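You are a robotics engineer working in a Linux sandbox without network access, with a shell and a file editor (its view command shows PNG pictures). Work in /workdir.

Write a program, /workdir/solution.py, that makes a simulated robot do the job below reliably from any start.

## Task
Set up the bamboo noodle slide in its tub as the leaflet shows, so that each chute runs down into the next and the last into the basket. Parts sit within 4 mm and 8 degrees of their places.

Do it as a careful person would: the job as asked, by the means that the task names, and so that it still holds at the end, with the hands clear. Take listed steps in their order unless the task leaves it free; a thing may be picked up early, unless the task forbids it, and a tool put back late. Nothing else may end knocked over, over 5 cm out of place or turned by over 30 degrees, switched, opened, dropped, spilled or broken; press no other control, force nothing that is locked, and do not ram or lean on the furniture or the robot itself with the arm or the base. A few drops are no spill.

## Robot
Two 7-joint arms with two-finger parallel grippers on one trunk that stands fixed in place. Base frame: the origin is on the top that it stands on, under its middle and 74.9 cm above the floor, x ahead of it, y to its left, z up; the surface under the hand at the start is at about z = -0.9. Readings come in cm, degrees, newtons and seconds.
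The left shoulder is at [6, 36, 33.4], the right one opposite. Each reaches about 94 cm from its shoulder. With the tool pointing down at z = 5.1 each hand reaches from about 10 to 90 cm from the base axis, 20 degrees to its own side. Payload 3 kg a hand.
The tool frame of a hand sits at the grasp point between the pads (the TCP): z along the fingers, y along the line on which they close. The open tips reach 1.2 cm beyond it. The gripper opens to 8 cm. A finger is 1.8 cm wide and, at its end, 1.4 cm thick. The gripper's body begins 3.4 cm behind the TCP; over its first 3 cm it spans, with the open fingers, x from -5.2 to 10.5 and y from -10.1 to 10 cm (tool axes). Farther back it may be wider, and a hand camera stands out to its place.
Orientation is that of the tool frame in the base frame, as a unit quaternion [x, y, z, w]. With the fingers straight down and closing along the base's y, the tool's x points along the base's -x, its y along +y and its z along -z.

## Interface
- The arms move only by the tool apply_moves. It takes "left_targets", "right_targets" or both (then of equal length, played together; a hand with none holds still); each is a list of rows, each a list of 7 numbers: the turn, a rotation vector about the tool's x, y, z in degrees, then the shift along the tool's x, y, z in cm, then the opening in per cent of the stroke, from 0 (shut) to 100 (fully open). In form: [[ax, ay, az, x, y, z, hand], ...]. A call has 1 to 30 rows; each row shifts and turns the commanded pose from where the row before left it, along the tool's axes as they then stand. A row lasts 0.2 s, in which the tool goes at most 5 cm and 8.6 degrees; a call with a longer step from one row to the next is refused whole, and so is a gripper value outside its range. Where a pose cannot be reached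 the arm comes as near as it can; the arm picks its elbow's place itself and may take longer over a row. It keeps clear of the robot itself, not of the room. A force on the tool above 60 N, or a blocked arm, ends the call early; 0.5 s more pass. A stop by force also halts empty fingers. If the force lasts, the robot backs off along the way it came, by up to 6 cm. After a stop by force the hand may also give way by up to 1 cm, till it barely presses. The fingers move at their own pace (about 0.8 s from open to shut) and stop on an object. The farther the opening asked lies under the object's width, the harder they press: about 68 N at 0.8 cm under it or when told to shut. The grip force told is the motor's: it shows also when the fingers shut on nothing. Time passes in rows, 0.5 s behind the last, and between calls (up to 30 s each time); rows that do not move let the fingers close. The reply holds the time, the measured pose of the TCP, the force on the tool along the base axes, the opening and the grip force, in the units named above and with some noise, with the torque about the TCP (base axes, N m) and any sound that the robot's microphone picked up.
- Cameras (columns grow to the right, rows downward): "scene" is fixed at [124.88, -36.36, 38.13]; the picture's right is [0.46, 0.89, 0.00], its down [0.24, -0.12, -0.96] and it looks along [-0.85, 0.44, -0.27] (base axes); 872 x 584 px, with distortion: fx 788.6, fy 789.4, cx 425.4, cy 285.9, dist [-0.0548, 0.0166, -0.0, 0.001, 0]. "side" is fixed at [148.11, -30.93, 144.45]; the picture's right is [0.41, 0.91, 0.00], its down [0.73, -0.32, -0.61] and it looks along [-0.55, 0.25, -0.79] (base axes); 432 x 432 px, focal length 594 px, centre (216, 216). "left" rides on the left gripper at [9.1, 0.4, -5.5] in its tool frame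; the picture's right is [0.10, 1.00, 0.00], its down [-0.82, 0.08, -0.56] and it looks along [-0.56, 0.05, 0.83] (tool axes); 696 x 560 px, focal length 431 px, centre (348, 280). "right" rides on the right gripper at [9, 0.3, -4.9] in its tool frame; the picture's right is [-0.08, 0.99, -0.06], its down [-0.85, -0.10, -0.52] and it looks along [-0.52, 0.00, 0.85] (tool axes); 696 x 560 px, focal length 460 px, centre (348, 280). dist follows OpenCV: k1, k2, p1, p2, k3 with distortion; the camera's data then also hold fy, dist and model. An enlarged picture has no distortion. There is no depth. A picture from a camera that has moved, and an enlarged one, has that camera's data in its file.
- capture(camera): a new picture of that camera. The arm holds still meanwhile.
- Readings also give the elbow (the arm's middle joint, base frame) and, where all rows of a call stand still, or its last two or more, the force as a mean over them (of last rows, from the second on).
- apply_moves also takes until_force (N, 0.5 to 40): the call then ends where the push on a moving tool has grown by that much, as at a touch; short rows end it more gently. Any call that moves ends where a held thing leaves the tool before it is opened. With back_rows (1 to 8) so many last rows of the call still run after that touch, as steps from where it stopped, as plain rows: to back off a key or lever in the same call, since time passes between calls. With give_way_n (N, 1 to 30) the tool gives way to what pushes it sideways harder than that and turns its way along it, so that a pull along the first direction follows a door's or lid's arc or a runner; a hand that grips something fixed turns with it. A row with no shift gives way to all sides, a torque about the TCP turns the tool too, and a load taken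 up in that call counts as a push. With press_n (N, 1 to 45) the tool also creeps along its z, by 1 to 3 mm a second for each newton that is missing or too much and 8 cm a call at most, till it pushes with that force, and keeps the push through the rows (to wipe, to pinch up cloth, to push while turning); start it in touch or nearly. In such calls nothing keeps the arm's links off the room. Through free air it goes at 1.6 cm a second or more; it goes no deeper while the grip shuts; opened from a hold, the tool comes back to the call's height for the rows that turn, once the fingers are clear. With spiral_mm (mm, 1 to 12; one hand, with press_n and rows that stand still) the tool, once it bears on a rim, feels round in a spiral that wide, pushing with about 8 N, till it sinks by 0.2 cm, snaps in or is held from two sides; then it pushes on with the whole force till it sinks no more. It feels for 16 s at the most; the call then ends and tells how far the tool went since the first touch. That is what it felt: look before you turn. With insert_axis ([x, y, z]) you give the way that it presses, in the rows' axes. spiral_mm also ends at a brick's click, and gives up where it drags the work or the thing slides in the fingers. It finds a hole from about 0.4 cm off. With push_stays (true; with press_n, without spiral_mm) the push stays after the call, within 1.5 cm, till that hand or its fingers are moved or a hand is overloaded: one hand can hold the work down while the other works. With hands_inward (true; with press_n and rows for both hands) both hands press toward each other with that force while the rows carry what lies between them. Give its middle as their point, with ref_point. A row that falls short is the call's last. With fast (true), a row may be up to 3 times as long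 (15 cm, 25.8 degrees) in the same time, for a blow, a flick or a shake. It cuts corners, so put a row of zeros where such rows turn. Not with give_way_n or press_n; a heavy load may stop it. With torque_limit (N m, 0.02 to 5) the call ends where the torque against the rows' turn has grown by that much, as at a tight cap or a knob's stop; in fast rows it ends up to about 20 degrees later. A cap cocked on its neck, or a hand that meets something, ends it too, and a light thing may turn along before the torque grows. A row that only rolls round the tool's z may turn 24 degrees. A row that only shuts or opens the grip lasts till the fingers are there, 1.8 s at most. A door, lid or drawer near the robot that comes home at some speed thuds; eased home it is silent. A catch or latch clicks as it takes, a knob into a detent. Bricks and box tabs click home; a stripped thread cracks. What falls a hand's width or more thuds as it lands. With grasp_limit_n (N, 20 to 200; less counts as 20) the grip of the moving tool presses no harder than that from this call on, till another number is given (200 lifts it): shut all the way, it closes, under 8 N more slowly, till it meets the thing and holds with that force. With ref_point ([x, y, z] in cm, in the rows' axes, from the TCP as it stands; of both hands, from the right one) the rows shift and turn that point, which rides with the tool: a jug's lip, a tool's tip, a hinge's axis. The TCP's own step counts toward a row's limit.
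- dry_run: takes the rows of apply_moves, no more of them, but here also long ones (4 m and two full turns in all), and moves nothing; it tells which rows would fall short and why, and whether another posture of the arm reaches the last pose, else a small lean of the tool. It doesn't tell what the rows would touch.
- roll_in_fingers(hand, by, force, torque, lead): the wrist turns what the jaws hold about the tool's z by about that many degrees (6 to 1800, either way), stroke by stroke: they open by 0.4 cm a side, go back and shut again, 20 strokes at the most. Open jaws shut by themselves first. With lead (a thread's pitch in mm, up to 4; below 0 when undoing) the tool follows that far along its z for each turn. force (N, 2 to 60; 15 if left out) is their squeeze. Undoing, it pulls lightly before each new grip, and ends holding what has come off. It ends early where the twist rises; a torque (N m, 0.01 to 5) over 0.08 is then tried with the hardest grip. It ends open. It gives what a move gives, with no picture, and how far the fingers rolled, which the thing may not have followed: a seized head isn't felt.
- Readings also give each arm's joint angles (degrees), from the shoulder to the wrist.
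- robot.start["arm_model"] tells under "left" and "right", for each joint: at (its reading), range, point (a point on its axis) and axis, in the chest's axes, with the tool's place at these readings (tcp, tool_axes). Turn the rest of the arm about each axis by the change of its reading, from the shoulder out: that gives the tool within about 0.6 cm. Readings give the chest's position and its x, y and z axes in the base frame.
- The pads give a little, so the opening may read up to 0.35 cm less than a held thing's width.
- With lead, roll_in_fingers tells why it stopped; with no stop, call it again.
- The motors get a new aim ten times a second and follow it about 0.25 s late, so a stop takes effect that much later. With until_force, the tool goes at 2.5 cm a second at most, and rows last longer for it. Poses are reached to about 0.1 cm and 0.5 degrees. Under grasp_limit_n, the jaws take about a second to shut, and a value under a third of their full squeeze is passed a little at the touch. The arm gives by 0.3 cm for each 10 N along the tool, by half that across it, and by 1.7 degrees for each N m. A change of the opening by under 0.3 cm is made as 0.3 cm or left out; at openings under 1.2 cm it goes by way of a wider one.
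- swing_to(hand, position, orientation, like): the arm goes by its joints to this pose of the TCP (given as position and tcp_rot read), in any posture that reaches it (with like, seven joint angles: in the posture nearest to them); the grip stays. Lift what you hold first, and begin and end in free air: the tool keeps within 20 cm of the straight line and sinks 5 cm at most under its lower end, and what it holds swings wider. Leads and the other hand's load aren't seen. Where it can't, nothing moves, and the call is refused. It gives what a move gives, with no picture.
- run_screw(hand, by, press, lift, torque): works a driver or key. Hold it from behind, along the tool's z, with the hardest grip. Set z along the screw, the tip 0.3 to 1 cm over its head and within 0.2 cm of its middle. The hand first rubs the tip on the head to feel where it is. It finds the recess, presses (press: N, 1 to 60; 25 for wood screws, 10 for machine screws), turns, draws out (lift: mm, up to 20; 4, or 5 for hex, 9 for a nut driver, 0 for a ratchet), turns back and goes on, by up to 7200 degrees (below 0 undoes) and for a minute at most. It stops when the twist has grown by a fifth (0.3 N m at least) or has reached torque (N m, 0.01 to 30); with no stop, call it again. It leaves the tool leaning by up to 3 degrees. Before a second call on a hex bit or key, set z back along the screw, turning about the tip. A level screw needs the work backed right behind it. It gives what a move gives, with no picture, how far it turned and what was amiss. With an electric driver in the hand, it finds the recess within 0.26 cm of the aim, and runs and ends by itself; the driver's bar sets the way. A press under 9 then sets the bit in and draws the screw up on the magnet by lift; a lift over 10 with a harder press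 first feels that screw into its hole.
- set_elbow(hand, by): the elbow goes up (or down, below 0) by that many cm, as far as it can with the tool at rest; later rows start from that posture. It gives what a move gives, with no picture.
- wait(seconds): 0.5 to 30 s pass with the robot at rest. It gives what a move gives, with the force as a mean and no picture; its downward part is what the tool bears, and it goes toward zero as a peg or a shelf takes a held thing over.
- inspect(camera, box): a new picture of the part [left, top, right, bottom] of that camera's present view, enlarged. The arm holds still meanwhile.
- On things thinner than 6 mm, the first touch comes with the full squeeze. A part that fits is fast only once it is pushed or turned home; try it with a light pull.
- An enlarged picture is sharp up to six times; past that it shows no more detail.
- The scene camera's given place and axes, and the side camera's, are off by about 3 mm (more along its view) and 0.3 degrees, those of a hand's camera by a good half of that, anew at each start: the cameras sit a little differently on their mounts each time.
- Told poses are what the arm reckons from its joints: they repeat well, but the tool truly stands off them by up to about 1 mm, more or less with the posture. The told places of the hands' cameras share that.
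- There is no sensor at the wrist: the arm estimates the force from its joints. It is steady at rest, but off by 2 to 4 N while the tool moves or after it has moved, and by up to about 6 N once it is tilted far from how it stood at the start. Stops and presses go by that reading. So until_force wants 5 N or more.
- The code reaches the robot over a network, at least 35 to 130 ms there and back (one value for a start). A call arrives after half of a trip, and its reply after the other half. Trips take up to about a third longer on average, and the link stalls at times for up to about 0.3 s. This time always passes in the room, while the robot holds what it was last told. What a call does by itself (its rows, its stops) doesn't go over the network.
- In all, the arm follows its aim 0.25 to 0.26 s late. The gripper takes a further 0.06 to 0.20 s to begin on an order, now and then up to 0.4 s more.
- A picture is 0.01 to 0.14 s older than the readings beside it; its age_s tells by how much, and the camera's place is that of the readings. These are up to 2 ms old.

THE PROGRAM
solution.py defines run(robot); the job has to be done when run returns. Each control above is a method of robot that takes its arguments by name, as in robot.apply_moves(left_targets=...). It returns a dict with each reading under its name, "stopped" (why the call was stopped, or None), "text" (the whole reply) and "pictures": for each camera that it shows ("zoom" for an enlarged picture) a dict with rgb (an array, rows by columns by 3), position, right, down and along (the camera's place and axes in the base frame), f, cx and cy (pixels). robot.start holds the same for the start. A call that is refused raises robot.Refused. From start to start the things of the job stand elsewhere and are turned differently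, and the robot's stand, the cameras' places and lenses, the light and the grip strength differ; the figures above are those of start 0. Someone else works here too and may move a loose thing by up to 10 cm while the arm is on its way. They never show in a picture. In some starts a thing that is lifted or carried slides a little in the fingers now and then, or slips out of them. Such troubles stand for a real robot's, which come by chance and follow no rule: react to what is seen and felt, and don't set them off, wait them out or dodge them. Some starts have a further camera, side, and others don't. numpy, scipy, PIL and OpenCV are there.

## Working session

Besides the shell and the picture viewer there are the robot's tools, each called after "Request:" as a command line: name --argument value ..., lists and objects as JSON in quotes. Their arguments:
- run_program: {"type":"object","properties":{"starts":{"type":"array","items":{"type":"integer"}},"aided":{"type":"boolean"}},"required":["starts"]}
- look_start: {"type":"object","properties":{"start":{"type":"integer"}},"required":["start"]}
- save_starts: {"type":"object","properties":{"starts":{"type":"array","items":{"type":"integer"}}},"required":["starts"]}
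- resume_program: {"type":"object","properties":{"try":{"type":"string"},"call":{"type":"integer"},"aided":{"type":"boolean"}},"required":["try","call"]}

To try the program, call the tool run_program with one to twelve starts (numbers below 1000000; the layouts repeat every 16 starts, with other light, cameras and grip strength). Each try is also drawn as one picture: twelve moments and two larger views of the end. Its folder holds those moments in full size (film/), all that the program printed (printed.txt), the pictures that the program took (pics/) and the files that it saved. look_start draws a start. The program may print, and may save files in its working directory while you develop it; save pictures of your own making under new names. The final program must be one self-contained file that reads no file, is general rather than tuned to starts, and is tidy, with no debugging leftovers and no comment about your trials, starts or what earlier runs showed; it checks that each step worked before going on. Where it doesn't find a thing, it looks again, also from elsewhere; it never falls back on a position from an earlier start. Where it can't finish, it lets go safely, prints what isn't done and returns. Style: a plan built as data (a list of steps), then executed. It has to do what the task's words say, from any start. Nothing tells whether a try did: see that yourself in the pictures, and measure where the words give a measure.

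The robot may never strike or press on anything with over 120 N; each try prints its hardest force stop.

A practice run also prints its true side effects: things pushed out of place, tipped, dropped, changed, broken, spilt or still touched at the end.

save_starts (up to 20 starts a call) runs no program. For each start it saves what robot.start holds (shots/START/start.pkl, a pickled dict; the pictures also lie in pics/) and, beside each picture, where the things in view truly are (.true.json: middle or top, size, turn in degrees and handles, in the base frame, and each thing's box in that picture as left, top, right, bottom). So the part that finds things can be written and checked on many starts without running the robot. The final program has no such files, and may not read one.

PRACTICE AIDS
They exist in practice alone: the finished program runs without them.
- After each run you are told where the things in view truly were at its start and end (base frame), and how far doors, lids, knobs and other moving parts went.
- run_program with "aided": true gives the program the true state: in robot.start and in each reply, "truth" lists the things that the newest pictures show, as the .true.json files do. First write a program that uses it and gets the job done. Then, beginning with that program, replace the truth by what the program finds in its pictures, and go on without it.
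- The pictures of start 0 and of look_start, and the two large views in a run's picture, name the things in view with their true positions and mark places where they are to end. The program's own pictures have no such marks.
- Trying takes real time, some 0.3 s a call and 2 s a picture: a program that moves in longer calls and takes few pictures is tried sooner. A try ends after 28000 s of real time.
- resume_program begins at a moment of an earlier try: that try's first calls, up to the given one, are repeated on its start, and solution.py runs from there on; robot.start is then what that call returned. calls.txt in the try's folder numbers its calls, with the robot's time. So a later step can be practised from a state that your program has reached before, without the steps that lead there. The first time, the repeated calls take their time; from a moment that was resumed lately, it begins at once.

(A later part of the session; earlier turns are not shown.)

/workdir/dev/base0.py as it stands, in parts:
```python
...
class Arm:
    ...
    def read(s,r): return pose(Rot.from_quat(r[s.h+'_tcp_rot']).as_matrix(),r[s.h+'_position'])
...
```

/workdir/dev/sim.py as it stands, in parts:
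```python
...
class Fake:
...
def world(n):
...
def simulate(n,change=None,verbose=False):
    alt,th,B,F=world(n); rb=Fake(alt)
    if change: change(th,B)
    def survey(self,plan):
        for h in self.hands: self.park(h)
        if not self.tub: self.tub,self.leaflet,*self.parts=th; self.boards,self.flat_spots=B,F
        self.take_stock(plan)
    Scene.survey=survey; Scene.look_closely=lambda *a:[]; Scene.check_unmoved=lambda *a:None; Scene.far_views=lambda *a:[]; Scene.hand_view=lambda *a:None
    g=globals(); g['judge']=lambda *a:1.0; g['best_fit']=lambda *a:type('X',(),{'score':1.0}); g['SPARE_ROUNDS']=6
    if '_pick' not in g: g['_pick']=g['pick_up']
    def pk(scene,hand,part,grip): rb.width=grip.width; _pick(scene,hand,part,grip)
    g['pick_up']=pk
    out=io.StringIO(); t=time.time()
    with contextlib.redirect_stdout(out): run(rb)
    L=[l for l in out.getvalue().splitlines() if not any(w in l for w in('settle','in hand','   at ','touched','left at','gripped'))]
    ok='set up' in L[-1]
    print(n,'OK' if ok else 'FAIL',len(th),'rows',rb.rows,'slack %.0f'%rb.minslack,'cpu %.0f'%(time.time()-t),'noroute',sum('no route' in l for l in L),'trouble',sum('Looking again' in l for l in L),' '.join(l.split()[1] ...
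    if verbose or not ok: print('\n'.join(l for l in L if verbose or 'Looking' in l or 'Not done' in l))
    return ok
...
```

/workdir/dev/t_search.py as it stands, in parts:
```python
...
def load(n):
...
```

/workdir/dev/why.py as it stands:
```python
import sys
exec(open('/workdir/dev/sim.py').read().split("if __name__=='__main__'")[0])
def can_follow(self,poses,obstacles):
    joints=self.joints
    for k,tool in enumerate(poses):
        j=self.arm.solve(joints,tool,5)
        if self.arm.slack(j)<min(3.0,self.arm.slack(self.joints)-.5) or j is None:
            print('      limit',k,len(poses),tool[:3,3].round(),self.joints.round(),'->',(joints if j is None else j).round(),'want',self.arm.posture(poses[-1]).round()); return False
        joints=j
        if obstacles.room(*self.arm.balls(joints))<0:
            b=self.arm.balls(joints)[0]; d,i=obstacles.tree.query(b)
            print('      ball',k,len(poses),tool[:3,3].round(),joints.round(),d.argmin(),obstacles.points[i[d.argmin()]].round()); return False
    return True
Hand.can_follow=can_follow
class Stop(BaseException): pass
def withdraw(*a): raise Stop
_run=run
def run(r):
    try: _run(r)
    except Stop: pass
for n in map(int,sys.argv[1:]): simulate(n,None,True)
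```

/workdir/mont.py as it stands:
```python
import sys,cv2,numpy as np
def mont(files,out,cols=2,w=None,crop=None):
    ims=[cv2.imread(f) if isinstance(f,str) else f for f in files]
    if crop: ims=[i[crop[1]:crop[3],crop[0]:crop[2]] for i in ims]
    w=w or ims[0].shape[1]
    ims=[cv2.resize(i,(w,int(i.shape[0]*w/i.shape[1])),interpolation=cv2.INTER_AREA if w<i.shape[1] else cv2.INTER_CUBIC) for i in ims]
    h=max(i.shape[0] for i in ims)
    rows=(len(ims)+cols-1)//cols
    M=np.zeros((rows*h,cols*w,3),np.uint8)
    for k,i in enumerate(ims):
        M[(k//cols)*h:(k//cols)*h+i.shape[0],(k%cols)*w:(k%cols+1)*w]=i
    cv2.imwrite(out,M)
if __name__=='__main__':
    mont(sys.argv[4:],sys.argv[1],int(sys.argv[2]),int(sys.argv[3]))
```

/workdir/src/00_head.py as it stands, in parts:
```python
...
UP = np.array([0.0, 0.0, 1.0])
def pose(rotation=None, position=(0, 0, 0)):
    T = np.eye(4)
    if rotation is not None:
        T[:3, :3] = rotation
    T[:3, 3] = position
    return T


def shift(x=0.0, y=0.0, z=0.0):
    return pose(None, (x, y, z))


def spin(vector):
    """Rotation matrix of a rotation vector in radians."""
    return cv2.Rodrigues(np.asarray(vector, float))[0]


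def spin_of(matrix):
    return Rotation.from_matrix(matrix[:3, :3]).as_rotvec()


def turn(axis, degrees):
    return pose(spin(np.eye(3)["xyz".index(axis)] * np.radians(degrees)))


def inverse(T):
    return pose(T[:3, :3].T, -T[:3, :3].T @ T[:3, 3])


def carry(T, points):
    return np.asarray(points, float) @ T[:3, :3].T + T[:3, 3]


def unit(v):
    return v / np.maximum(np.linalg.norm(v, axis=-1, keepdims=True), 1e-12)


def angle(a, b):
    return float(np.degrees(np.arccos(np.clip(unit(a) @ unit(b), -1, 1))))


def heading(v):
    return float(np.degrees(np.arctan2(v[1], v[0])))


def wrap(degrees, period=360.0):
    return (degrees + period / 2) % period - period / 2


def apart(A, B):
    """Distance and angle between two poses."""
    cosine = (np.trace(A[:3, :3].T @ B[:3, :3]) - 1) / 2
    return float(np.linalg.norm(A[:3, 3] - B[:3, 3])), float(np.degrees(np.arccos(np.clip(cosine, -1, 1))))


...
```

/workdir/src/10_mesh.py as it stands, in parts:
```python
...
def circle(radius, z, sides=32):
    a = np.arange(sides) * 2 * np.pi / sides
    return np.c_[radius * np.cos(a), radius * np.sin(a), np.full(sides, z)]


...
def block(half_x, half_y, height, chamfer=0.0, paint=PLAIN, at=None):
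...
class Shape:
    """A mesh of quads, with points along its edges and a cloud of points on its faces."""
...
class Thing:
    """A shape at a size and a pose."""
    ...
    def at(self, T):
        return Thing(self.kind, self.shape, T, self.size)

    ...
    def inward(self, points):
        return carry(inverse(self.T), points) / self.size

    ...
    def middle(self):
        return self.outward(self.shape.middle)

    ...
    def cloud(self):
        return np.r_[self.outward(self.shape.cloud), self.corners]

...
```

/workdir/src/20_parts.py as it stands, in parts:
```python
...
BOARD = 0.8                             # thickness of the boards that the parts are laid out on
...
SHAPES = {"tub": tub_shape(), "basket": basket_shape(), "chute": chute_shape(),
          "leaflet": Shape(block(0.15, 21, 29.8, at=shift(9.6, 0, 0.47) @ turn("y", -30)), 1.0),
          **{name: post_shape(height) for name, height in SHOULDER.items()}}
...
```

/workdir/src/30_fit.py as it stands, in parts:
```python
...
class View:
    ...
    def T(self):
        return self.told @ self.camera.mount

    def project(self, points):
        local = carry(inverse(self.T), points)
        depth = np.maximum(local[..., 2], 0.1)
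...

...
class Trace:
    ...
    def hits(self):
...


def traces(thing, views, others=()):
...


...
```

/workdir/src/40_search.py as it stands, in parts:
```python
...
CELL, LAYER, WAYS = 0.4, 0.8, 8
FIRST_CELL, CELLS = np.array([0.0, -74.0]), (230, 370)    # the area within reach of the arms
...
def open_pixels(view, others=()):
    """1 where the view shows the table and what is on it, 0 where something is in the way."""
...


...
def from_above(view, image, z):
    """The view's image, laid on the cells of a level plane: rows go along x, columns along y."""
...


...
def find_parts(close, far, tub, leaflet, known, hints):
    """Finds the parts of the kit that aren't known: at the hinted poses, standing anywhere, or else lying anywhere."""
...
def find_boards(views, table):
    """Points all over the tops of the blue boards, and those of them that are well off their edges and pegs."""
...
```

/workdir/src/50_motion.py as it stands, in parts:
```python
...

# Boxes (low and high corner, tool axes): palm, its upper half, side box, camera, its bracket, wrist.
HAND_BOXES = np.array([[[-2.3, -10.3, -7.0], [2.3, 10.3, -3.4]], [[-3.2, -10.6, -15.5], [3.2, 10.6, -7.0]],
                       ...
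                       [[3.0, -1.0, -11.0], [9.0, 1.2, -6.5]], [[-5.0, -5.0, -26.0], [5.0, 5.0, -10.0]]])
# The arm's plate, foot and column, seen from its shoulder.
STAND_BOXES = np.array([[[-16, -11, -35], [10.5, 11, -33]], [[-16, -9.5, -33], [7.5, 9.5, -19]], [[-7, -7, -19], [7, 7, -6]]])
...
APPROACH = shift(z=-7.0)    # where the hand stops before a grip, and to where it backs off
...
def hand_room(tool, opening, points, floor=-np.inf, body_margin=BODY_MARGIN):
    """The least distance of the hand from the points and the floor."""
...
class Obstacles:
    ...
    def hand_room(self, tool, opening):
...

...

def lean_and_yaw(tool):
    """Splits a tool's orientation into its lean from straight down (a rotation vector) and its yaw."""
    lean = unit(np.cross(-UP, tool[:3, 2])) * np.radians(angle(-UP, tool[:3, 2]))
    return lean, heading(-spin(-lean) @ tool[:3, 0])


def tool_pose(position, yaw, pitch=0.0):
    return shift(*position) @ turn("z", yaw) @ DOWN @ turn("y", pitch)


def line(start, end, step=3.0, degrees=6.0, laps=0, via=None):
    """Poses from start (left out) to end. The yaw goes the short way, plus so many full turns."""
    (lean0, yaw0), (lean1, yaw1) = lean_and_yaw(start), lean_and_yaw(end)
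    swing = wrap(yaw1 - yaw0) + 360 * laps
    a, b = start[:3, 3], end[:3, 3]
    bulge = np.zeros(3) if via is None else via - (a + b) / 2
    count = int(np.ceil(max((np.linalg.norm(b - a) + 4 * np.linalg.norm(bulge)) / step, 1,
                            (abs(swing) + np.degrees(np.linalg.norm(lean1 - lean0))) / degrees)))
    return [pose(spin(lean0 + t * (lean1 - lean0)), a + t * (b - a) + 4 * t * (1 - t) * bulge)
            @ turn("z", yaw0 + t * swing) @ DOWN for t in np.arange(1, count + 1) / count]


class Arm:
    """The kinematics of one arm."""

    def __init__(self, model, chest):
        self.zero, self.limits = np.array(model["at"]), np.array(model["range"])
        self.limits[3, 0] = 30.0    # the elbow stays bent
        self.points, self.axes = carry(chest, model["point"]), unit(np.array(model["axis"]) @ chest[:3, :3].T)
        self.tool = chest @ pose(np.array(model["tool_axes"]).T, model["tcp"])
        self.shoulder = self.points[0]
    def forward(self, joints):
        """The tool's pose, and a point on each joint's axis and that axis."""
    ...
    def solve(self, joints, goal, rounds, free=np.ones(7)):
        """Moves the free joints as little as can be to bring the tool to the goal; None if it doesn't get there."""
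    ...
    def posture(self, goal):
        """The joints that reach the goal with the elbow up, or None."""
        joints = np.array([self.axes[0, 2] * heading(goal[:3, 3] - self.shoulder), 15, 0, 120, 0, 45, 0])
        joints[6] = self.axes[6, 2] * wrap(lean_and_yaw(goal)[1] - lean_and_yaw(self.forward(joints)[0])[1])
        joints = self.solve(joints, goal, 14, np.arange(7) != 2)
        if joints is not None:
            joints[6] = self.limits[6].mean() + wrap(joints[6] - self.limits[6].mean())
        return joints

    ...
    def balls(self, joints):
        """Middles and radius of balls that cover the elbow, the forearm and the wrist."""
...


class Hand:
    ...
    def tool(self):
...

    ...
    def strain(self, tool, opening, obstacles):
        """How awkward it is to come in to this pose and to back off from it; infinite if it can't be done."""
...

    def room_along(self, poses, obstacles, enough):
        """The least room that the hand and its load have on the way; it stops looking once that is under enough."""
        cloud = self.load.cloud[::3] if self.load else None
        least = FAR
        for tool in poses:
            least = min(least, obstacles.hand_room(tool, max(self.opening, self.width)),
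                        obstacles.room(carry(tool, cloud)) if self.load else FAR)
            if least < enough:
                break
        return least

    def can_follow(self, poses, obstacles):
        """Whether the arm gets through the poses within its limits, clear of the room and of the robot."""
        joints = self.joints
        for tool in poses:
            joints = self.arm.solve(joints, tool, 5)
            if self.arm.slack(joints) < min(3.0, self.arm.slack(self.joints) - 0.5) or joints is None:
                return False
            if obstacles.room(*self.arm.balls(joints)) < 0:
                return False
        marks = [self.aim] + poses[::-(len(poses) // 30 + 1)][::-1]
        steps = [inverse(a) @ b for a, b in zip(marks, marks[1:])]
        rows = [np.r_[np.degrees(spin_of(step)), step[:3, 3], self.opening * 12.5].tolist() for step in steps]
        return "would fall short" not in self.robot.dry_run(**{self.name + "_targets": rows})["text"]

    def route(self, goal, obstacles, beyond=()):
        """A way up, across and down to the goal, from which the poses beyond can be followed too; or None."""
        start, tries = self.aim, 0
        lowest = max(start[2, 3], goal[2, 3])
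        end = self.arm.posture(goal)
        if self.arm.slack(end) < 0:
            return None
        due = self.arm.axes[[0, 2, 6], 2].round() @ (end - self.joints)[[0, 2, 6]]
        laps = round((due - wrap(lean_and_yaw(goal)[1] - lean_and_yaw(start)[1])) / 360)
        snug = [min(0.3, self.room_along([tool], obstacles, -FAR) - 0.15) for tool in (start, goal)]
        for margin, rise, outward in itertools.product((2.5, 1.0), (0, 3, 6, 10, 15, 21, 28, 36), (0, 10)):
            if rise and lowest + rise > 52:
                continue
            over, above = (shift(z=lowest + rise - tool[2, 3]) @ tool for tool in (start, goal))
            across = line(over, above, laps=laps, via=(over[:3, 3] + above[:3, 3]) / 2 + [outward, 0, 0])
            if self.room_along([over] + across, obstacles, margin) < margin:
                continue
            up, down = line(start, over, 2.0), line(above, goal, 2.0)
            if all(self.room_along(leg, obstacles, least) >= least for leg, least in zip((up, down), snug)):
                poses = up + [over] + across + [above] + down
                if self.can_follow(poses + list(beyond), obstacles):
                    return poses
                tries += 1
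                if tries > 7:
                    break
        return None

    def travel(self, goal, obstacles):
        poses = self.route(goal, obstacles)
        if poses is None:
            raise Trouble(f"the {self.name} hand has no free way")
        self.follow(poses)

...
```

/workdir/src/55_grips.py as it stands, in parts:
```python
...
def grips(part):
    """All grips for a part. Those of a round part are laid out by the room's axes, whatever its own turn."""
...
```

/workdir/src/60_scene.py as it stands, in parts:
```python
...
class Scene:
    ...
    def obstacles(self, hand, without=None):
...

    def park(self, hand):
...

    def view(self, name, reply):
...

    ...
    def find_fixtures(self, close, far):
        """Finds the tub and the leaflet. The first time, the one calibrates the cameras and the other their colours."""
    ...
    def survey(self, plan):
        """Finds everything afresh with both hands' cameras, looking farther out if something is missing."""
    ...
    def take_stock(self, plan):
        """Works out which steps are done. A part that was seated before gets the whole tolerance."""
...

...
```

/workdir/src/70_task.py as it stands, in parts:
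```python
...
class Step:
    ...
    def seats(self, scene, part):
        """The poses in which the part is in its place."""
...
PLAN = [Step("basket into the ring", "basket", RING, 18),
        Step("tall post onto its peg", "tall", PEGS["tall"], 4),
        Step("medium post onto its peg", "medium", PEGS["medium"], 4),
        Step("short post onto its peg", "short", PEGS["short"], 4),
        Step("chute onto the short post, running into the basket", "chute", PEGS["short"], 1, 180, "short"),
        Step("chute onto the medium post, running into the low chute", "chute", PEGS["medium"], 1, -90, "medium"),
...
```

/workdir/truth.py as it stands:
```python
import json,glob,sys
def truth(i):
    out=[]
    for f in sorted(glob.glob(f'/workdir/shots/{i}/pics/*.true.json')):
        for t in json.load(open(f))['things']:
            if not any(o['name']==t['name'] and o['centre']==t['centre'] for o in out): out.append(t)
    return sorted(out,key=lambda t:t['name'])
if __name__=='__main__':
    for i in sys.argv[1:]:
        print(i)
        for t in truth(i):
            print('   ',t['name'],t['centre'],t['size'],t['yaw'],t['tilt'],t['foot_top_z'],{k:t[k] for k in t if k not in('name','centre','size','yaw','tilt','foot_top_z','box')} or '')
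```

```bash
cd /workdir && cp -r src tmp/src_ctx2 && python3 - <<'E'
import re
p='src/50_motion.py'; s=open(p).read()
def sub(a,b,new):
    global s
    i=s.index(a); j=s.index(b,i); s=s[:i]+new+s[j:]
sub('# Boxes (low and high',"# The arm's plate",'''# Boxes (low and high corner, tool axes): palm, its upper half, side box, camera, its back, its bracket, wrist.
HAND_BOXES = np.array([[[-2.3, -10.3, -7.0], [2.3, 10.3, -3.4]], [[-3.2, -10.6, -15.5], [3.2, 10.6, -7.0]],
                       [[-5.3, -2.0, -8.6], [-2.0, 2.0, -4.2]], [[7.2, -2.4, -9.0], [11.0, 2.4, -3.8]],
                       [[11.0, -2.4, -9.0], [12.4, 2.4, -4.8]], [[3.0, -1.0, -11.0], [9.0, 1.2, -6.5]],
                       [[-5.0, -5.0, -26.0], [5.0, 5.0, -10.0]]])
''')
sub('def lean_and_yaw','def tool_pose','''def yaw_of(tool):
    """The yaw that the tool would have if it were swung straight down."""
    lean = unit(np.cross(-UP, tool[:3, 2])) * np.radians(angle(-UP, tool[:3, 2]))
    return heading(-spin(-lean) @ tool[:3, 0])


''')
sub('def line(','class Arm','''def line(start, end, step=3.0, degrees=6.0):
    """Evenly spaced poses from start (left out) to end."""
    swing, way = spin_of(end @ inverse(start)), (end - start)[:3, 3]
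    count = int(np.ceil(max(*np.divide(apart(start, end), (step, degrees)), 1)))
    return [pose(spin(t * swing) @ start[:3, :3], start[:3, 3] + t * way) for t in np.arange(1, count + 1) / count]


''')
s=s.replace("wrap(lean_and_yaw(goal)[1] - lean_and_yaw(self.forward(joints)[0])[1])","wrap(yaw_of(goal) - yaw_of(self.forward(joints)[0]))")
sub('    def room_along','    def can_follow','''    def room(self, tool, obstacles):
        """The room that the hand and its load have at this pose."""
        room = obstacles.hand_room(tool, max(self.opening, self.width))
        return min(room, obstacles.room(carry(tool, self.load.cloud[::3]))) if self.load else room

''')
sub('    def route(','    def travel','''    def ramps(self, foot, joints, obstacles):
        """Ways up from a pose, straight or slanting: their cost, their poses, and the joints and room at the top."""
        room, slack = self.room(foot, obstacles), self.arm.slack(joints)
        snug, ramps = min(0.3, room - 0.15), [(0.0, [foot], joints, room)]
        outward = unit((foot[:3, 3] - self.arm.shoulder) * [1, 1, 0])
        for slant in (0 * UP, outward, -outward, np.cross(UP, outward), np.cross(outward, UP)):
            cost, poses, upper = 0.0, [foot], joints
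            for rise in range(2, min(38, int(56 - foot[2, 3])), 2):
                poses = poses + [shift(*rise * UP + (rise - 2) * slant) @ foot]
                upper, room = self.arm.solve(upper, poses[-1], 5), self.room(poses[-1], obstacles)
                if upper is None or self.arm.slack(upper) < min(4.0, slack) or room < snug:
                    break
                cost += 2 + 2 * slant.any() + 2 / max(room, 0.3)
                if rise in (4, 8, 14, 20, 28, 36):
                    ramps.append((cost, poses, upper, room))
        return ramps

    def route(self, goal, obstacles, beyond=()):
        """A way up, across and down to the goal, from which the poses beyond can be followed too; or None."""
        end, tries = self.arm.posture(goal), 0
        if self.arm.slack(end) < 0:
            return None
        pairs = itertools.product(self.ramps(self.aim, self.joints, obstacles), self.ramps(goal, end, obstacles))
        pairs = sorted(pairs, key=lambda pair: pair[0][0] + pair[1][0])
        for margin, ((_, up, first, room0), (_, down, last, room1)) in itertools.product((2.5, 1.0), pairs):
            sweep = np.linspace(first, last, int(np.abs(last - first).max() / 10) + 2)[1:-1]
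            if min(room0, room1) < margin or any(self.room(self.arm.forward(q)[0], obstacles) < margin for q in sweep):
                continue
            marks = [up[-1], *(self.arm.forward(q)[0] for q in sweep), down[-1]]
            across = [tool for a, b in zip(marks, marks[1:]) for tool in line(a, b)]
            if all(self.room(tool, obstacles) >= margin for tool in across):
                poses = up + up[-1:] + across + down[::-1]
                if self.can_follow(poses + list(beyond), obstacles):
                    return poses
                if (tries := tries + 1) > 9:
                    break
        return None

''')
open(p,'w').write(s)
E
export OMP_NUM_THREADS=1 OPENBLAS_NUM_THREADS=1
sed -i "s/g\['SPARE_ROUNDS'\]=6/g['SPARE_ROUNDS']=4/" dev/sim.py
(timeout 550 python3 dev/sim.py 0 1 2 3 4 5 6 7 > tmp/a.txt 2>&1 &  timeout 550 python3 dev/sim.py 8 9 10 11 12 13 > tmp/b.txt 2>&1; wait); cat tmp/a.txt tmp/b.txt
```

```text
0 OK 9 rows 995 slack 14 cpu 13 noroute 5 trouble 0 r:b3.8 l:t3.6 r:m3.4 r:s3.9 r:c7.0 l:c7.0 l:c5.7
1 OK 9 rows 1007 slack 18 cpu 7 noroute 0 trouble 0 r:b3.4 l:t3.3 l:m3.3 r:s4.1 r:c4.7 l:c4.8 l:c3.5
2 OK 9 rows 913 slack 13 cpu 7 noroute 0 trouble 0 r:b3.5 l:t3.1 l:m3.3 r:s4.4 l:c4.2 l:c3.2 l:c6.9
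3 OK 9 rows 1001 slack 11 cpu 9 noroute 0 trouble 0 r:b3.8 l:t3.4 l:m3.5 r:s4.1 l:c4.3 r:c4.4 l:c5.9
4 OK 9 rows 934 slack 13 cpu 8 noroute 1 trouble 0 l:b3.7 l:t3.5 l:m3.4 r:s4.4 l:c4.6 l:c3.9 l:c5.5
5 OK 9 rows 989 slack 16 cpu 6 noroute 0 trouble 0 r:b3.5 l:t3.3 l:m3.3 l:s4.2 l:c4.5 l:c4.4 r:c4.3
6 FAIL 9 rows 998 slack 24 cpu 203 noroute 0 trouble 5 r:b3.7 l:t3.3 l:m3.4 l:s4.3 l:c3.8 l:c3.9 r:c6.2
Looking again: there is no free way for the chute.
Looking again: no hand can get at the chute.
Looking again: no hand can get at the chute.
Looking again: no hand can get at the chute.
Looking again: no hand can get at the chute.
Not done: chute onto the tall post, running into the middle chute
7 OK 9 rows 934 slack 13 cpu 7 noroute 0 trouble 0 r:b3.6 l:t3.3 l:m3.3 r:s4.1 l:c3.9 l:c3.7 l:c4.4
8 OK 9 rows 951 slack 25 cpu 7 noroute 0 trouble 0 r:b3.6 l:t3.7 r:m3.5 r:s4.1 r:c5.2 l:c3.4 r:c3.8
9 OK 9 rows 986 slack 10 cpu 8 noroute 0 trouble 0 r:b3.1 l:t4.7 l:m3.2 r:s4.8 l:c4.0 l:c3.9 r:c3.9
10 OK 9 rows 942 slack 13 cpu 7 noroute 0 trouble 0 r:b3.2 l:t4.7 r:m3.8 r:s4.3 l:c4.2 l:c4.1 l:c3.2
11 OK 9 rows 930 slack 22 cpu 9 noroute 0 trouble 0 r:b3.6 r:t3.2 l:m3.3 l:s4.5 l:c5.6 l:c5.8 l:c4.1
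12 OK 9 rows 862 slack 6 cpu 8 noroute 0 trouble 0 l:b3.8 r:t3.0 r:m3.4 r:s4.1 l:c4.7 l:c4.3 l:c6.8
13 FAIL 9 rows 861 slack 13 cpu 240 noroute 0 trouble 5 r:b3.5 l:t3.7 r:m3.6 r:s4.0 l:c3.8 l:c4.6
Looking again: no hand can get at the chute.
Looking again: no hand can get at the chute.
Looking again: no hand can get at the chute.
Looking again: no hand can get at the chute.
Looking again: no hand can get at the chute.
Not done: chute onto the tall post, running into the middle chute
```

```bash
cd /workdir && export OMP_NUM_THREADS=1 OPENBLAS_NUM_THREADS=1 && cat > dev/tally.py <<'E'
exec(open('/workdir/dev/sim.py').read().split("if __name__=='__main__'")[0])
def reason(hand,tool,opening,ob):
    lean=angle(tool[:3,2],-UP)
    if lean>62: return 'lean'
    if ob.hand_room(tool,opening)<.15:
        return 'floor' if hand_room(tool,opening,np.zeros((0,3)),ob.floor)<.15 else 'room'
    P=[hand.arm.posture(T) for T in (tool,tool@APPROACH)]
    for q in P:
        if q is None: return 'noik'
        if hand.arm.slack(q)<6: return 'j%d'%(1+np.argmin(np.minimum(q-hand.arm.limits[:,0],hand.arm.limits[:,1]-q)))
    if min(ob.room(*hand.arm.balls(q)) for q in P)<.5: return 'balls'
    s=hand.strain(tool,opening,ob)
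    return 'approach' if s==np.inf else 'ok'
def setup(n):
    alt,th,B,F=world(n); rb=Fake(alt); sc=Scene(rb); sc.tub,sc.leaflet,*sc.parts=th; sc.boards,sc.flat_spots=B,F
    for h in sc.hands: sc.park(h)
    return sc
if __name__=='__main__':
  for n in map(int,sys.argv[1:]):
    sc=setup(n)
    odd=max(sc.parts,key=lambda p:p.tilt*10+(p.kind=='chute')*50-p.middle[0])
    print(n,odd.kind,odd.middle,heading(odd.T[:3,0]),odd.T[:3,2])
    for step in PLAN:
        c=[p for p in sc.parts if p.kind==step.kind and p not in sc.slide and p is not odd]
        if not c: break
        c[0].T=step.seats(sc,c[0])[0]; sc.take_stock(PLAN)
    goal=step.seats(sc,odd)[0]
    for h in sc.hands:
        ob=sc.obstacles(h,odd); C=Counter()
        for g in grips(odd):
            if hand_room(g.T,g.opening,odd.at(pose()).cloud,body_margin=.1)<=.1: C[round(g.width,1),'self']+=1; continue
            r=reason(h,odd.T@g.T,g.opening,ob)
            if r=='ok': r+='>'+reason(h,goal@g.T,g.opening,ob)
            C[round(g.width,1),r]+=1
        for w in sorted({k[0] for k in C}): print('  ',h.name,w,{k[1]:v for k,v in C.items() if k[0]==w})
E
python3 dev/tally.py 6 13 14 15; python3 dev/why.py 6 2>&1 | tail -22 | cut -c1-220
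```

```text
6 chute [22.77 39.2   2.21] 158.72090908010446 [0.01 0.01 1.  ]
   left 0.4 {'j4': 8, 'self': 4, 'room': 2}
   left 0.5 {'room': 122, 'j4': 25, 'self': 20, 'noik': 1, 'j7': 4, 'floor': 8}
   left 2.8 {'self': 34}
   left 4.4 {'j4': 42, 'self': 184, 'room': 104, 'lean': 22, 'floor': 8}
   right 0.4 {'balls': 4, 'noik': 4, 'self': 4, 'room': 2}
   right 0.5 {'room': 122, 'noik': 30, 'self': 20, 'floor': 8}
   right 2.8 {'self': 34}
   right 4.4 {'balls': 22, 'self': 184, 'room': 104, 'ok>ok': 10, 'lean': 22, 'floor': 8, 'ok>j7': 10}
13 chute [23.22 46.96  1.15] 133.28852160313983 [-0.7  -0.67  0.25]
   left 0.4 {'lean': 6, 'floor': 3, 'room': 1, 'self': 4}
   left 0.5 {'lean': 160, 'self': 20}
   left 2.8 {'self': 34}
   left 4.4 {'lean': 176, 'self': 184}
   right 0.4 {'lean': 6, 'floor': 3, 'room': 1, 'self': 4}
   right 0.5 {'lean': 160, 'self': 20}
   right 2.8 {'self': 34}
   right 4.4 {'lean': 176, 'self': 184}
14 chute [36.52 31.77  1.7 ] 101.05730249462871 [-0.95 -0.19  0.25]
   left 0.4 {'lean': 8, 'floor': 4, 'room': 2}
   left 0.5 {'lean': 160, 'self': 20}
   left 2.9 {'self': 34}
   left 4.6 {'lean': 166, 'self': 194}
   right 0.4 {'lean': 8, 'floor': 4, 'room': 2}
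   right 0.5 {'lean': 160, 'self': 20}
   right 2.9 {'self': 34}
   right 4.6 {'lean': 166, 'self': 194}
15 short [ 69.29 -34.82   1.62] 141.88601371605833 [ 0.59 -0.81 -0.02]
   left 3.6 {'lean': 356, 'floor': 72, 'noik': 4}
   right 3.6 {'lean': 356, 'floor': 72, 'ok>floor': 4}
6 FAIL 9 rows 883 slack 24 cpu 6 noroute 0 trouble 1 r:b3.7 l:t3.3 l:m3.4 l:s4.3 l:c3.8 l:c3.9 r:c6.2
Next: basket into the ring.
   reach right basket [ 65.1 -14.8   2. ] cost 3.7 grip 25 [ 3.4 -2.3  3.3] lean 20 open 2.2
   carry strain 2.6 rows 31 top 14
Next: tall post onto its peg.
   reach left tall [ 50.7 -10.5   9.1] cost 3.3 grip 0 [-0.  -0.  15.4] lean 0 open 6.0
   carry strain 1.5 rows 15 top 22
Next: medium post onto its peg.
   reach left medium [ 44.1 -12.7   6.1] cost 3.4 grip 0 [-0.  -0.   9.6] lean 0 open 6.0
   carry strain 2.1 rows 48 top 26
Next: short post onto its peg.
   reach left short [ 45.6 -28.4   3.3] cost 4.3 grip 414 [-0.   0.   3.8] lean 0 open 6.0
   carry strain 2.2 rows 29 top 14
Next: chute onto the short post, running into the basket.
   reach left chute [60.4 41.9  2.9] cost 3.8 grip 30 [-1.   0.   4.1] lean 8 open 6.4
   carry strain 2.3 rows 47 top 16
Next: chute onto the medium post, running into the low chute.
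   reach left chute [49.5 41.7  2.9] cost 3.9 grip 30 [-1.   0.   4.1] lean 8 open 6.4
   carry strain 2.0 rows 29 top 25
Next: chute onto the tall post, running into the middle chute.
   reach right chute [22.8 39.2  2.2] cost 6.2 grip 24 [-2.   0.   4.2] lean 22 open 6.4
Looking again: there is no free way for the chute.
```

```bash
cd /workdir && export OMP_NUM_THREADS=1 OPENBLAS_NUM_THREADS=1 && cat > dev/t_search.py <<'E'
import pickle,sys,time,glob
sys.path.insert(0,'/workdir')
exec(''.join(open(f).read() for f in sorted(glob.glob('/workdir/src/*.py'))))
from mont import mont
from truth import truth
np.set_printoptions(suppress=True,linewidth=200,precision=2)
def debug(*a): pass
def draw(view,things,scale=1):
    im=cv2.resize(view.rgb[...,::-1].clip(0,255).astype('u1'),None,fx=scale,fy=scale,interpolation=cv2.INTER_CUBIC)
    for th in things:
        for t in traces(th,[view],[o for o in things if o is not th]):
            h=t.hits()
            for p,x in zip(view.project(t.points)[0],h): cv2.circle(im,tuple(int(v) for v in ((p+.5)*scale-.5)*16),20,(0,0,255) if x<.4 else (255,255,0),-1,cv2.LINE_AA,4)
    return im
def load(n):
    st,log=pickle.load(open(f'/workdir/runs/008_start{n}/survey.pkl','rb'))
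    class Fake: start=st
    sc=Scene(Fake()); views=[]
    for c,p,r in log:
        for h,x in zip(sc.hands,r): h.reply=x
        views.append(sc.view(c,{'pictures':{c:p}}))
    return sc,views
STARTS=[0,17,2,3,20,5,6,23,9,13,30,47]
def near(th,n):
    x=min(truth(n),key=lambda x:np.linalg.norm(np.array(x['centre'])-th.middle))
    per={'basket':1,'chute':360,'tub':360}.get(th.kind,90)
    return f"{th.kind[:3]} {th.score:.2f} {np.linalg.norm(th.middle-x['centre']):.2f}/{wrap(heading(th.T[:3,0])-x['yaw'],per):.0f}"
if __name__=='__main__':
  for n in map(int,sys.argv[1:]) if sys.argv[1:] else STARTS:
    sc,views=load(n)
    t=time.time()
    close,far=views[:12],views[12:]
    ok=sc.find_fixtures(close,far)
    parts=find_parts(close,far,sc.tub,sc.leaflet,[],[])
    print(n,ok,round(time.time()-t),'leaf %.2f'%sc.leaflet.score,' | '.join(near(p,n) for p in [sc.tub]+parts),flush=True)
    pickle.dump(([(p.kind,p.T,p.size) for p in [sc.tub,sc.leaflet]+parts],{k:(c.mount,c.gains) for k,c in sc.cameras.items()}),open(f'tmp/found{n}.pkl','wb'))
E
(timeout 550 python3 dev/t_search.py 0 17 2 3 20 5 > tmp/a.txt 2>&1 &  timeout 550 python3 dev/t_search.py 6 23 9 13 30 47 > tmp/b.txt 2>&1; wait); cat tmp/a.txt tmp/b.txt
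```

```text
0 True 24 leaf 0.73 tub 0.87 0.05/-1 | tal 0.79 0.05/-2 | bas 0.76 0.08/-0 | chu 0.72 0.05/-0 | med 0.72 0.04/1 | chu 0.68 0.04/-0 | chu 0.68 0.05/0 | sho 0.66 0.08/1
17 True 23 leaf 0.72 tub 0.83 0.18/-0 | tal 0.78 0.12/4 | med 0.74 0.12/-1 | bas 0.68 0.14/-0 | sho 0.68 0.15/2 | chu 0.67 0.11/0 | chu 0.66 0.14/-0 | chu 0.63 0.17/-0
2 True 24 leaf 0.71 tub 0.88 0.06/0 | tal 0.77 0.11/0 | bas 0.77 0.16/-0 | chu 0.73 0.06/-0 | med 0.70 0.10/1 | chu 0.67 0.09/-0 | sho 0.66 0.11/-2 | chu 0.65 0.07/1
3 True 24 leaf 0.77 tub 0.85 0.08/0 | tal 0.78 0.05/1 | sho 0.72 0.06/-2 | med 0.71 0.06/-0 | bas 0.70 0.10/0 | chu 0.70 0.09/0 | chu 0.67 0.08/0 | chu 0.65 0.12/-0
20 True 25 leaf 0.75 tub 0.86 0.04/0 | chu 0.70 0.13/-1 | bas 0.66 0.07/-0 | chu 0.64 0.15/-0 | chu 0.62 0.06/-0 | sho 0.61 0.10/1 | tal 0.60 0.07/1 | med 0.64 0.02/2
5 True 24 leaf 0.72 tub 0.84 0.07/0 | chu 0.80 0.10/0 | med 0.73 0.07/0 | tal 0.74 0.10/-2 | chu 0.71 0.08/-0 | chu 0.70 0.05/-0 | bas 0.70 0.11/0 | sho 0.66 0.13/0
6 True 23 leaf 0.72 tub 0.82 0.11/-0 | tal 0.74 0.22/-0 | chu 0.71 0.08/-0 | chu 0.70 0.13/-0 | med 0.69 0.17/1 | bas 0.67 0.14/-0 | chu 0.60 0.16/-0 | sho 0.59 0.25/1
23 True 24 leaf 0.70 tub 0.83 0.14/-0 | bas 0.71 0.12/-0 | tal 0.71 0.08/1 | chu 0.70 0.06/0 | med 0.68 0.16/0 | chu 0.68 0.14/0 | chu 0.67 0.10/-0 | sho 0.63 0.16/0
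9 True 23 leaf 0.75 tub 0.86 0.14/0 | med 0.76 0.15/0 | tal 0.75 0.16/1 | bas 0.74 0.17/0 | chu 0.70 0.12/0 | chu 0.69 0.13/-0 | sho 0.68 0.16/1 | chu 0.66 0.13/-0
13 True 30 leaf 0.79 tub 0.86 0.06/-0 | chu 0.77 0.14/0 | chu 0.74 0.13/-0 | bas 0.67 0.10/-0 | tal 0.62 0.05/2 | med 0.67 0.14/1 | sho 0.55 0.07/-1 | chu 0.73 0.14/0
30 True 31 leaf 0.67 tub 0.86 0.21/-0 | med 0.81 0.11/0 | tal 0.85 0.20/-0 | sho 0.77 0.15/-1 | bas 0.75 0.20/-0 | chu 0.74 0.25/-0 | chu 0.69 0.23/0 | chu 0.59 0.21/0
47 True 28 leaf 0.76 tub 0.85 0.12/0 | tal 0.84 0.10/-0 | med 0.89 0.13/-1 | bas 0.77 0.09/0 | chu 0.77 0.07/0 | chu 0.77 0.08/0 | chu 0.72 0.07/0 | sho 0.94 0.15/-11
```

```bash
cd /workdir && export OMP_NUM_THREADS=1 OPENBLAS_NUM_THREADS=1 && cat > dev/t_boards.py <<'E'
exec(open('/workdir/dev/t_search.py').read().split("if __name__=='__main__'")[0])
def restore(n):
    sc,views=load(n); th,cams=pickle.load(open(f'tmp/found{n}.pkl','rb'))
    for k,c in sc.cameras.items(): c.mount,c.gains=cams[k]
    for v in views: v.rgb*=v.camera.gains
    sc.tub,sc.leaflet,*sc.parts=[Thing(k,SHAPES[k],T,s) for k,T,s in th]
    return sc,views
if __name__=='__main__':
  ims=[]
  for n in STARTS:
    sc,views=restore(n); table=sc.tub.T[2,3]
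    blue=0;seen=0
    for view in views[:12]:
        o=open_pixels(view,sc.parts+[sc.leaflet])
        blue=blue+from_above(view,(view.rgb[...,2]>1.12*view.rgb[...,0]+2)*o,table+BOARD); seen=seen+from_above(view,o,table+BOARD)
    im=np.dstack([blue/np.maximum(seen,.5)*255,(blue>1.5)*100,(seen<.5)*160]).clip(0,255).astype('u1')
    ims.append(im[60:210,50:340])
  mont(ims,'tmp/m.png',3,580)
E
python3 dev/t_boards.py
```

```text
(no output)
```

View /workdir/tmp/m.png

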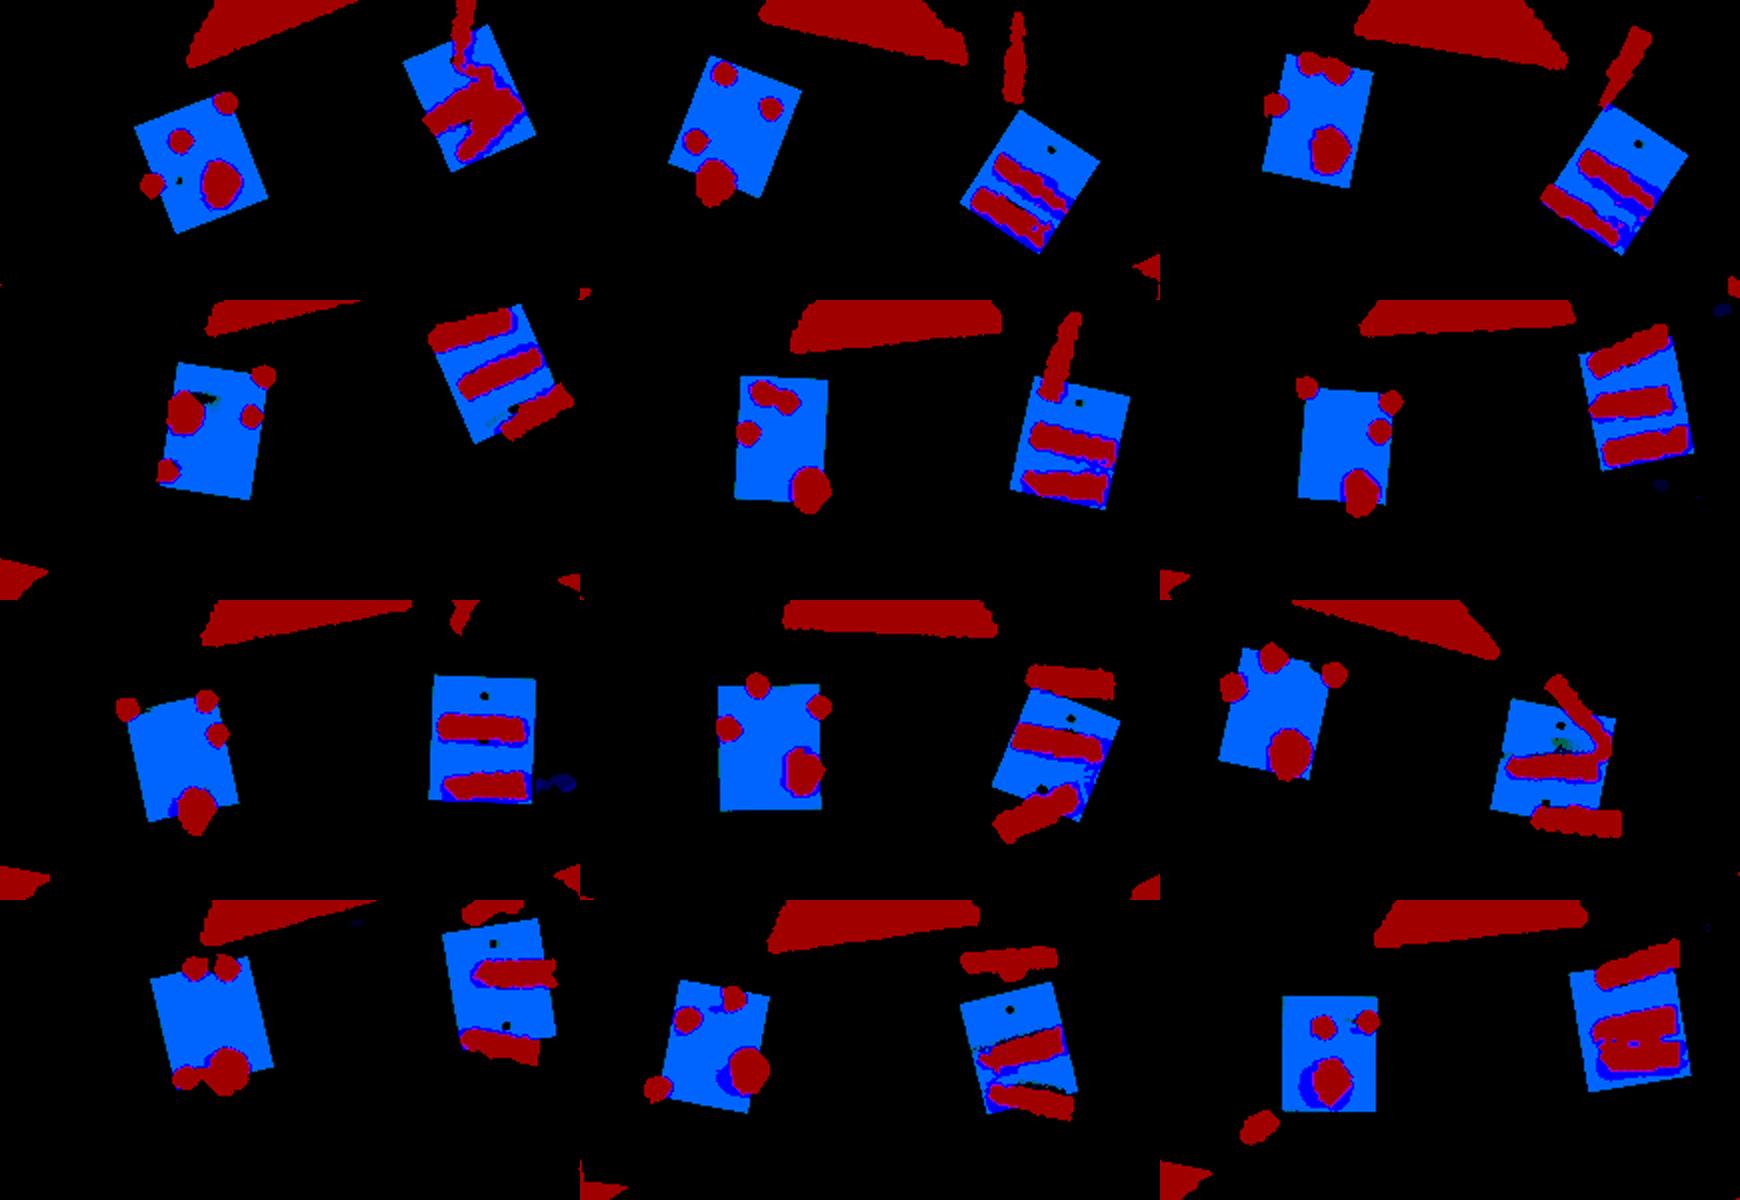

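```bash
cd /workdir && export OMP_NUM_THREADS=1 OPENBLAS_NUM_THREADS=1 && python3 - <<'E'
from truth import truth
for n in (0,9,11,6,30):
    print(n,[(t['name'],t['size'],t['foot_top_z'],t['yaw']) for t in truth(n) if 'board' in t['name'] or 'tub' in t['name']])
E
cat > ed.py <<'E'
class Ed:
    def __init__(s,name):
        import glob
        s.p,=glob.glob(f'/workdir/src/{name}*.py'); s.s=open(s.p).read()
    def sub(s,a,b,new):
        i=s.s.index(a); j=s.s.index(b,i) if b else len(s.s); s.s=s.s[:i]+new+s.s[j:]; s.save()
    def rep(s,a,b):
        assert s.s.count(a)==1,(s.s.count(a),a); s.s=s.s.replace(a,b); s.save()
    def save(s): open(s.p,'w').write(s.s)
E
python3 - <<'E'
from ed import Ed
e=Ed('40')
e.sub('def find_boards',None,'''def find_boards(views, tub):
    """The blue boards that the parts are laid out on. The larger one has a row of pegs."""
    table, blue = tub.T[2, 3], 0
    for view in views:
        bluish = (view.rgb[..., 2] > 1.12 * view.rgb[..., 0] + 2) * open_pixels(view)
        blue = blue + from_above(view, bluish, table + BOARD)
    labels, count = ndimage.label(ndimage.binary_closing(ndimage.binary_opening(blue > 1.5), iterations=8))
    frames = [cv2.minAreaRect(np.float32(FIRST_CELL + np.argwhere(labels == k + 1) * CELL)) for k in range(count)]
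    boards = []
    for middle, sides, yaw in sorted(frames, key=lambda frame: -np.prod(frame[1])):
        if min(sides) > 15 and max(sides) < 32:
            faces = block(max(sides) / 2 + 0.8, min(sides) / 2 + 0.8, BOARD)
            for x in () if boards else (-8.7, 0, 8.7):
                faces += block(0.9, 0.9, 1.3, at=shift(x * tub.size, 0, BOARD))
            T = shift(*middle, table) @ turn("z", yaw + 90 * (sides[0] < sides[1]))
            boards.append(Thing("board", Shape(faces, 0.6), T))
    return boards


''')
E
cat > tmp/q.py <<'E'
exec(open('/workdir/dev/t_boards.py').read().split("if __name__=='__main__':\n  ims")[0])
for n in STARTS:
    sc,views=restore(n); B=find_boards(views[:12],sc.tub)
    out=[]
    for b in B:
        tr=[x for x in truth(n) if 'board' in x['name'] and np.linalg.norm(b.T[:2,3]-x['centre'][:2])<8]
        out.append(f"{np.ptp(b.shape.corners,axis=0)[:2].round(1)}"+(f" true {tr[0]['size'][:2]} d {(b.T[:2,3]-tr[0]['centre'][:2]).round(1)} {wrap(heading(b.T[:3,0])-tr[0]['yaw'],90):.0f}" if tr else ''))
    print(n,round(sc.tub.size,2),' | '.join(out),[tuple((B[0].inward(p.T[:3,3])[:2]/sc.tub.size).round(1).tolist()) for p in sc.parts if p.kind=='chute' and abs(B[0].inward(p.T[:3,3])[1])<.6])
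    pickle.dump([(b.shape.quads,b.T) for b in B],open(f'tmp/boards{n}.pkl','wb'))
E
python3 tmp/q.py
```

```text
0 [('bamboo post board', [21.3, 24.4, 0.8], [-0.9, -0.2], 111.0), ('chute board', [20.0, 25.5, 1.6], [-0.9, 0.6], 114.0), ('noodle tub', [26.6, 23.6, 3.1], [-0.9, 2.2], 108.0)]
9 [('bamboo post board', [19.9, 24.4, 0.8], [-0.2, 0.5], 78.0), ('chute board', [22.7, 23.8, 1.5], [-0.2, 1.3], 79.0), ('noodle tub', [29.1, 25.8, 3.4], [-0.2, 3.2], 79.0)]
11 [('bamboo post board', [18.9, 25.7, 0.8], [0.0, 0.8], 82.0), ('chute board', [20.0, 24.3, 1.5], [0.0, 1.5], 85.0), ('noodle tub', [25.5, 22.7, 3.0], [0.0, 3.0], 91.0)]
6 [('bamboo post board', [19.9, 23.9, 0.8], [-0.8, 0.0], 102.0), ('chute board', [22.0, 26.5, 1.5], [-0.8, 0.6], 88.0), ('noodle tub', [27.0, 24.0, 3.2], [-0.8, 2.4], 92.0)]
30 [('bamboo post board', [19.7, 25.3, 0.8], [-0.2, 0.6], 79.0), ('chute board', [20.3, 24.1, 1.7], [-0.2, 1.5], 104.0), ('noodle tub', [28.2, 25.1, 3.3], [-0.2, 3.2], 83.0)]
0 0.98 [24.8 21.5] true [21.3, 24.4] d [-0.1 -0.1] 0 | [25.9 20.4] true [20.0, 25.5] d [-0.  0.] -0 []
17 0.96 [24.9 21.4] true [21.2, 24.6] d [-0.1  0.1] -0 | [24.  20.8] true [20.5, 23.7] d [-0.1  0.1] -0 []
2 1.0 [25.7 21. ] | [25.5 19.5] true [19.1, 25.2] d [ 0.1 -0. ] 0 [(-0.1, -0.1)]
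3 0.98 [26.7 20.2] true [19.8, 26.5] d [-0. -0.] 0 | [23.7 21.5] true [21.1, 23.6] d [ 0.  -0.2] 1 []
20 0.97 [25.  21.3] true [21.0, 24.7] d [ 0.1 -0.1] -1 | [26.4 19.2] true [18.8, 26.2] d [-0. -0.] -0 [(-0.0, 0.0), (-8.4, -0.1)]
5 0.98 [25.4 20.7] true [20.3, 25.2] d [0.1 0.1] 0 | [23.9 19.4] true [18.9, 23.4] d [0.1 0. ] 0 [(8.4, -0.1), (-10.6, 0.1)]
6 1.0 [26.5 22.2] true [22.0, 26.5] d [-0.2 -0.1] -0 | [24.2 20.3] true [19.9, 23.9] d [ 0.1 -0. ] 0 [(-8.8, -0.1)]
23 1.04 [26.5 22. ] true [21.7, 26.3] d [ 0.1 -0.1] 0 | [23.6 20.6] true [20.4, 23.3] d [ 0.  -0.1] -1 []
9 1.08 [24.3 22.9] true [22.7, 23.8] d [ 0.1 -0.1] -0 | [24.7 20.2] true [19.9, 24.4] d [ 0.1 -0.1] -1 [(-0.0, -0.0)]
13 1.01 [25.5 21.1] | [24.4 21.8] true [21.6, 24.2] d [ 0. -0.] -0 []
30 1.04 [25.5 20. ] true [19.7, 25.3] d [-0.1 -0. ] 0 | [24.4 20.6] true [20.3, 24.1] d [-0.3 -0.1] 0 []
47 1.0 [25.8 22.5] | [24.4 20.4] true [20.1, 24.3] d [0.1 0.1] 1 [(6.5, 0.1), (-0.0, 0.0)]
```

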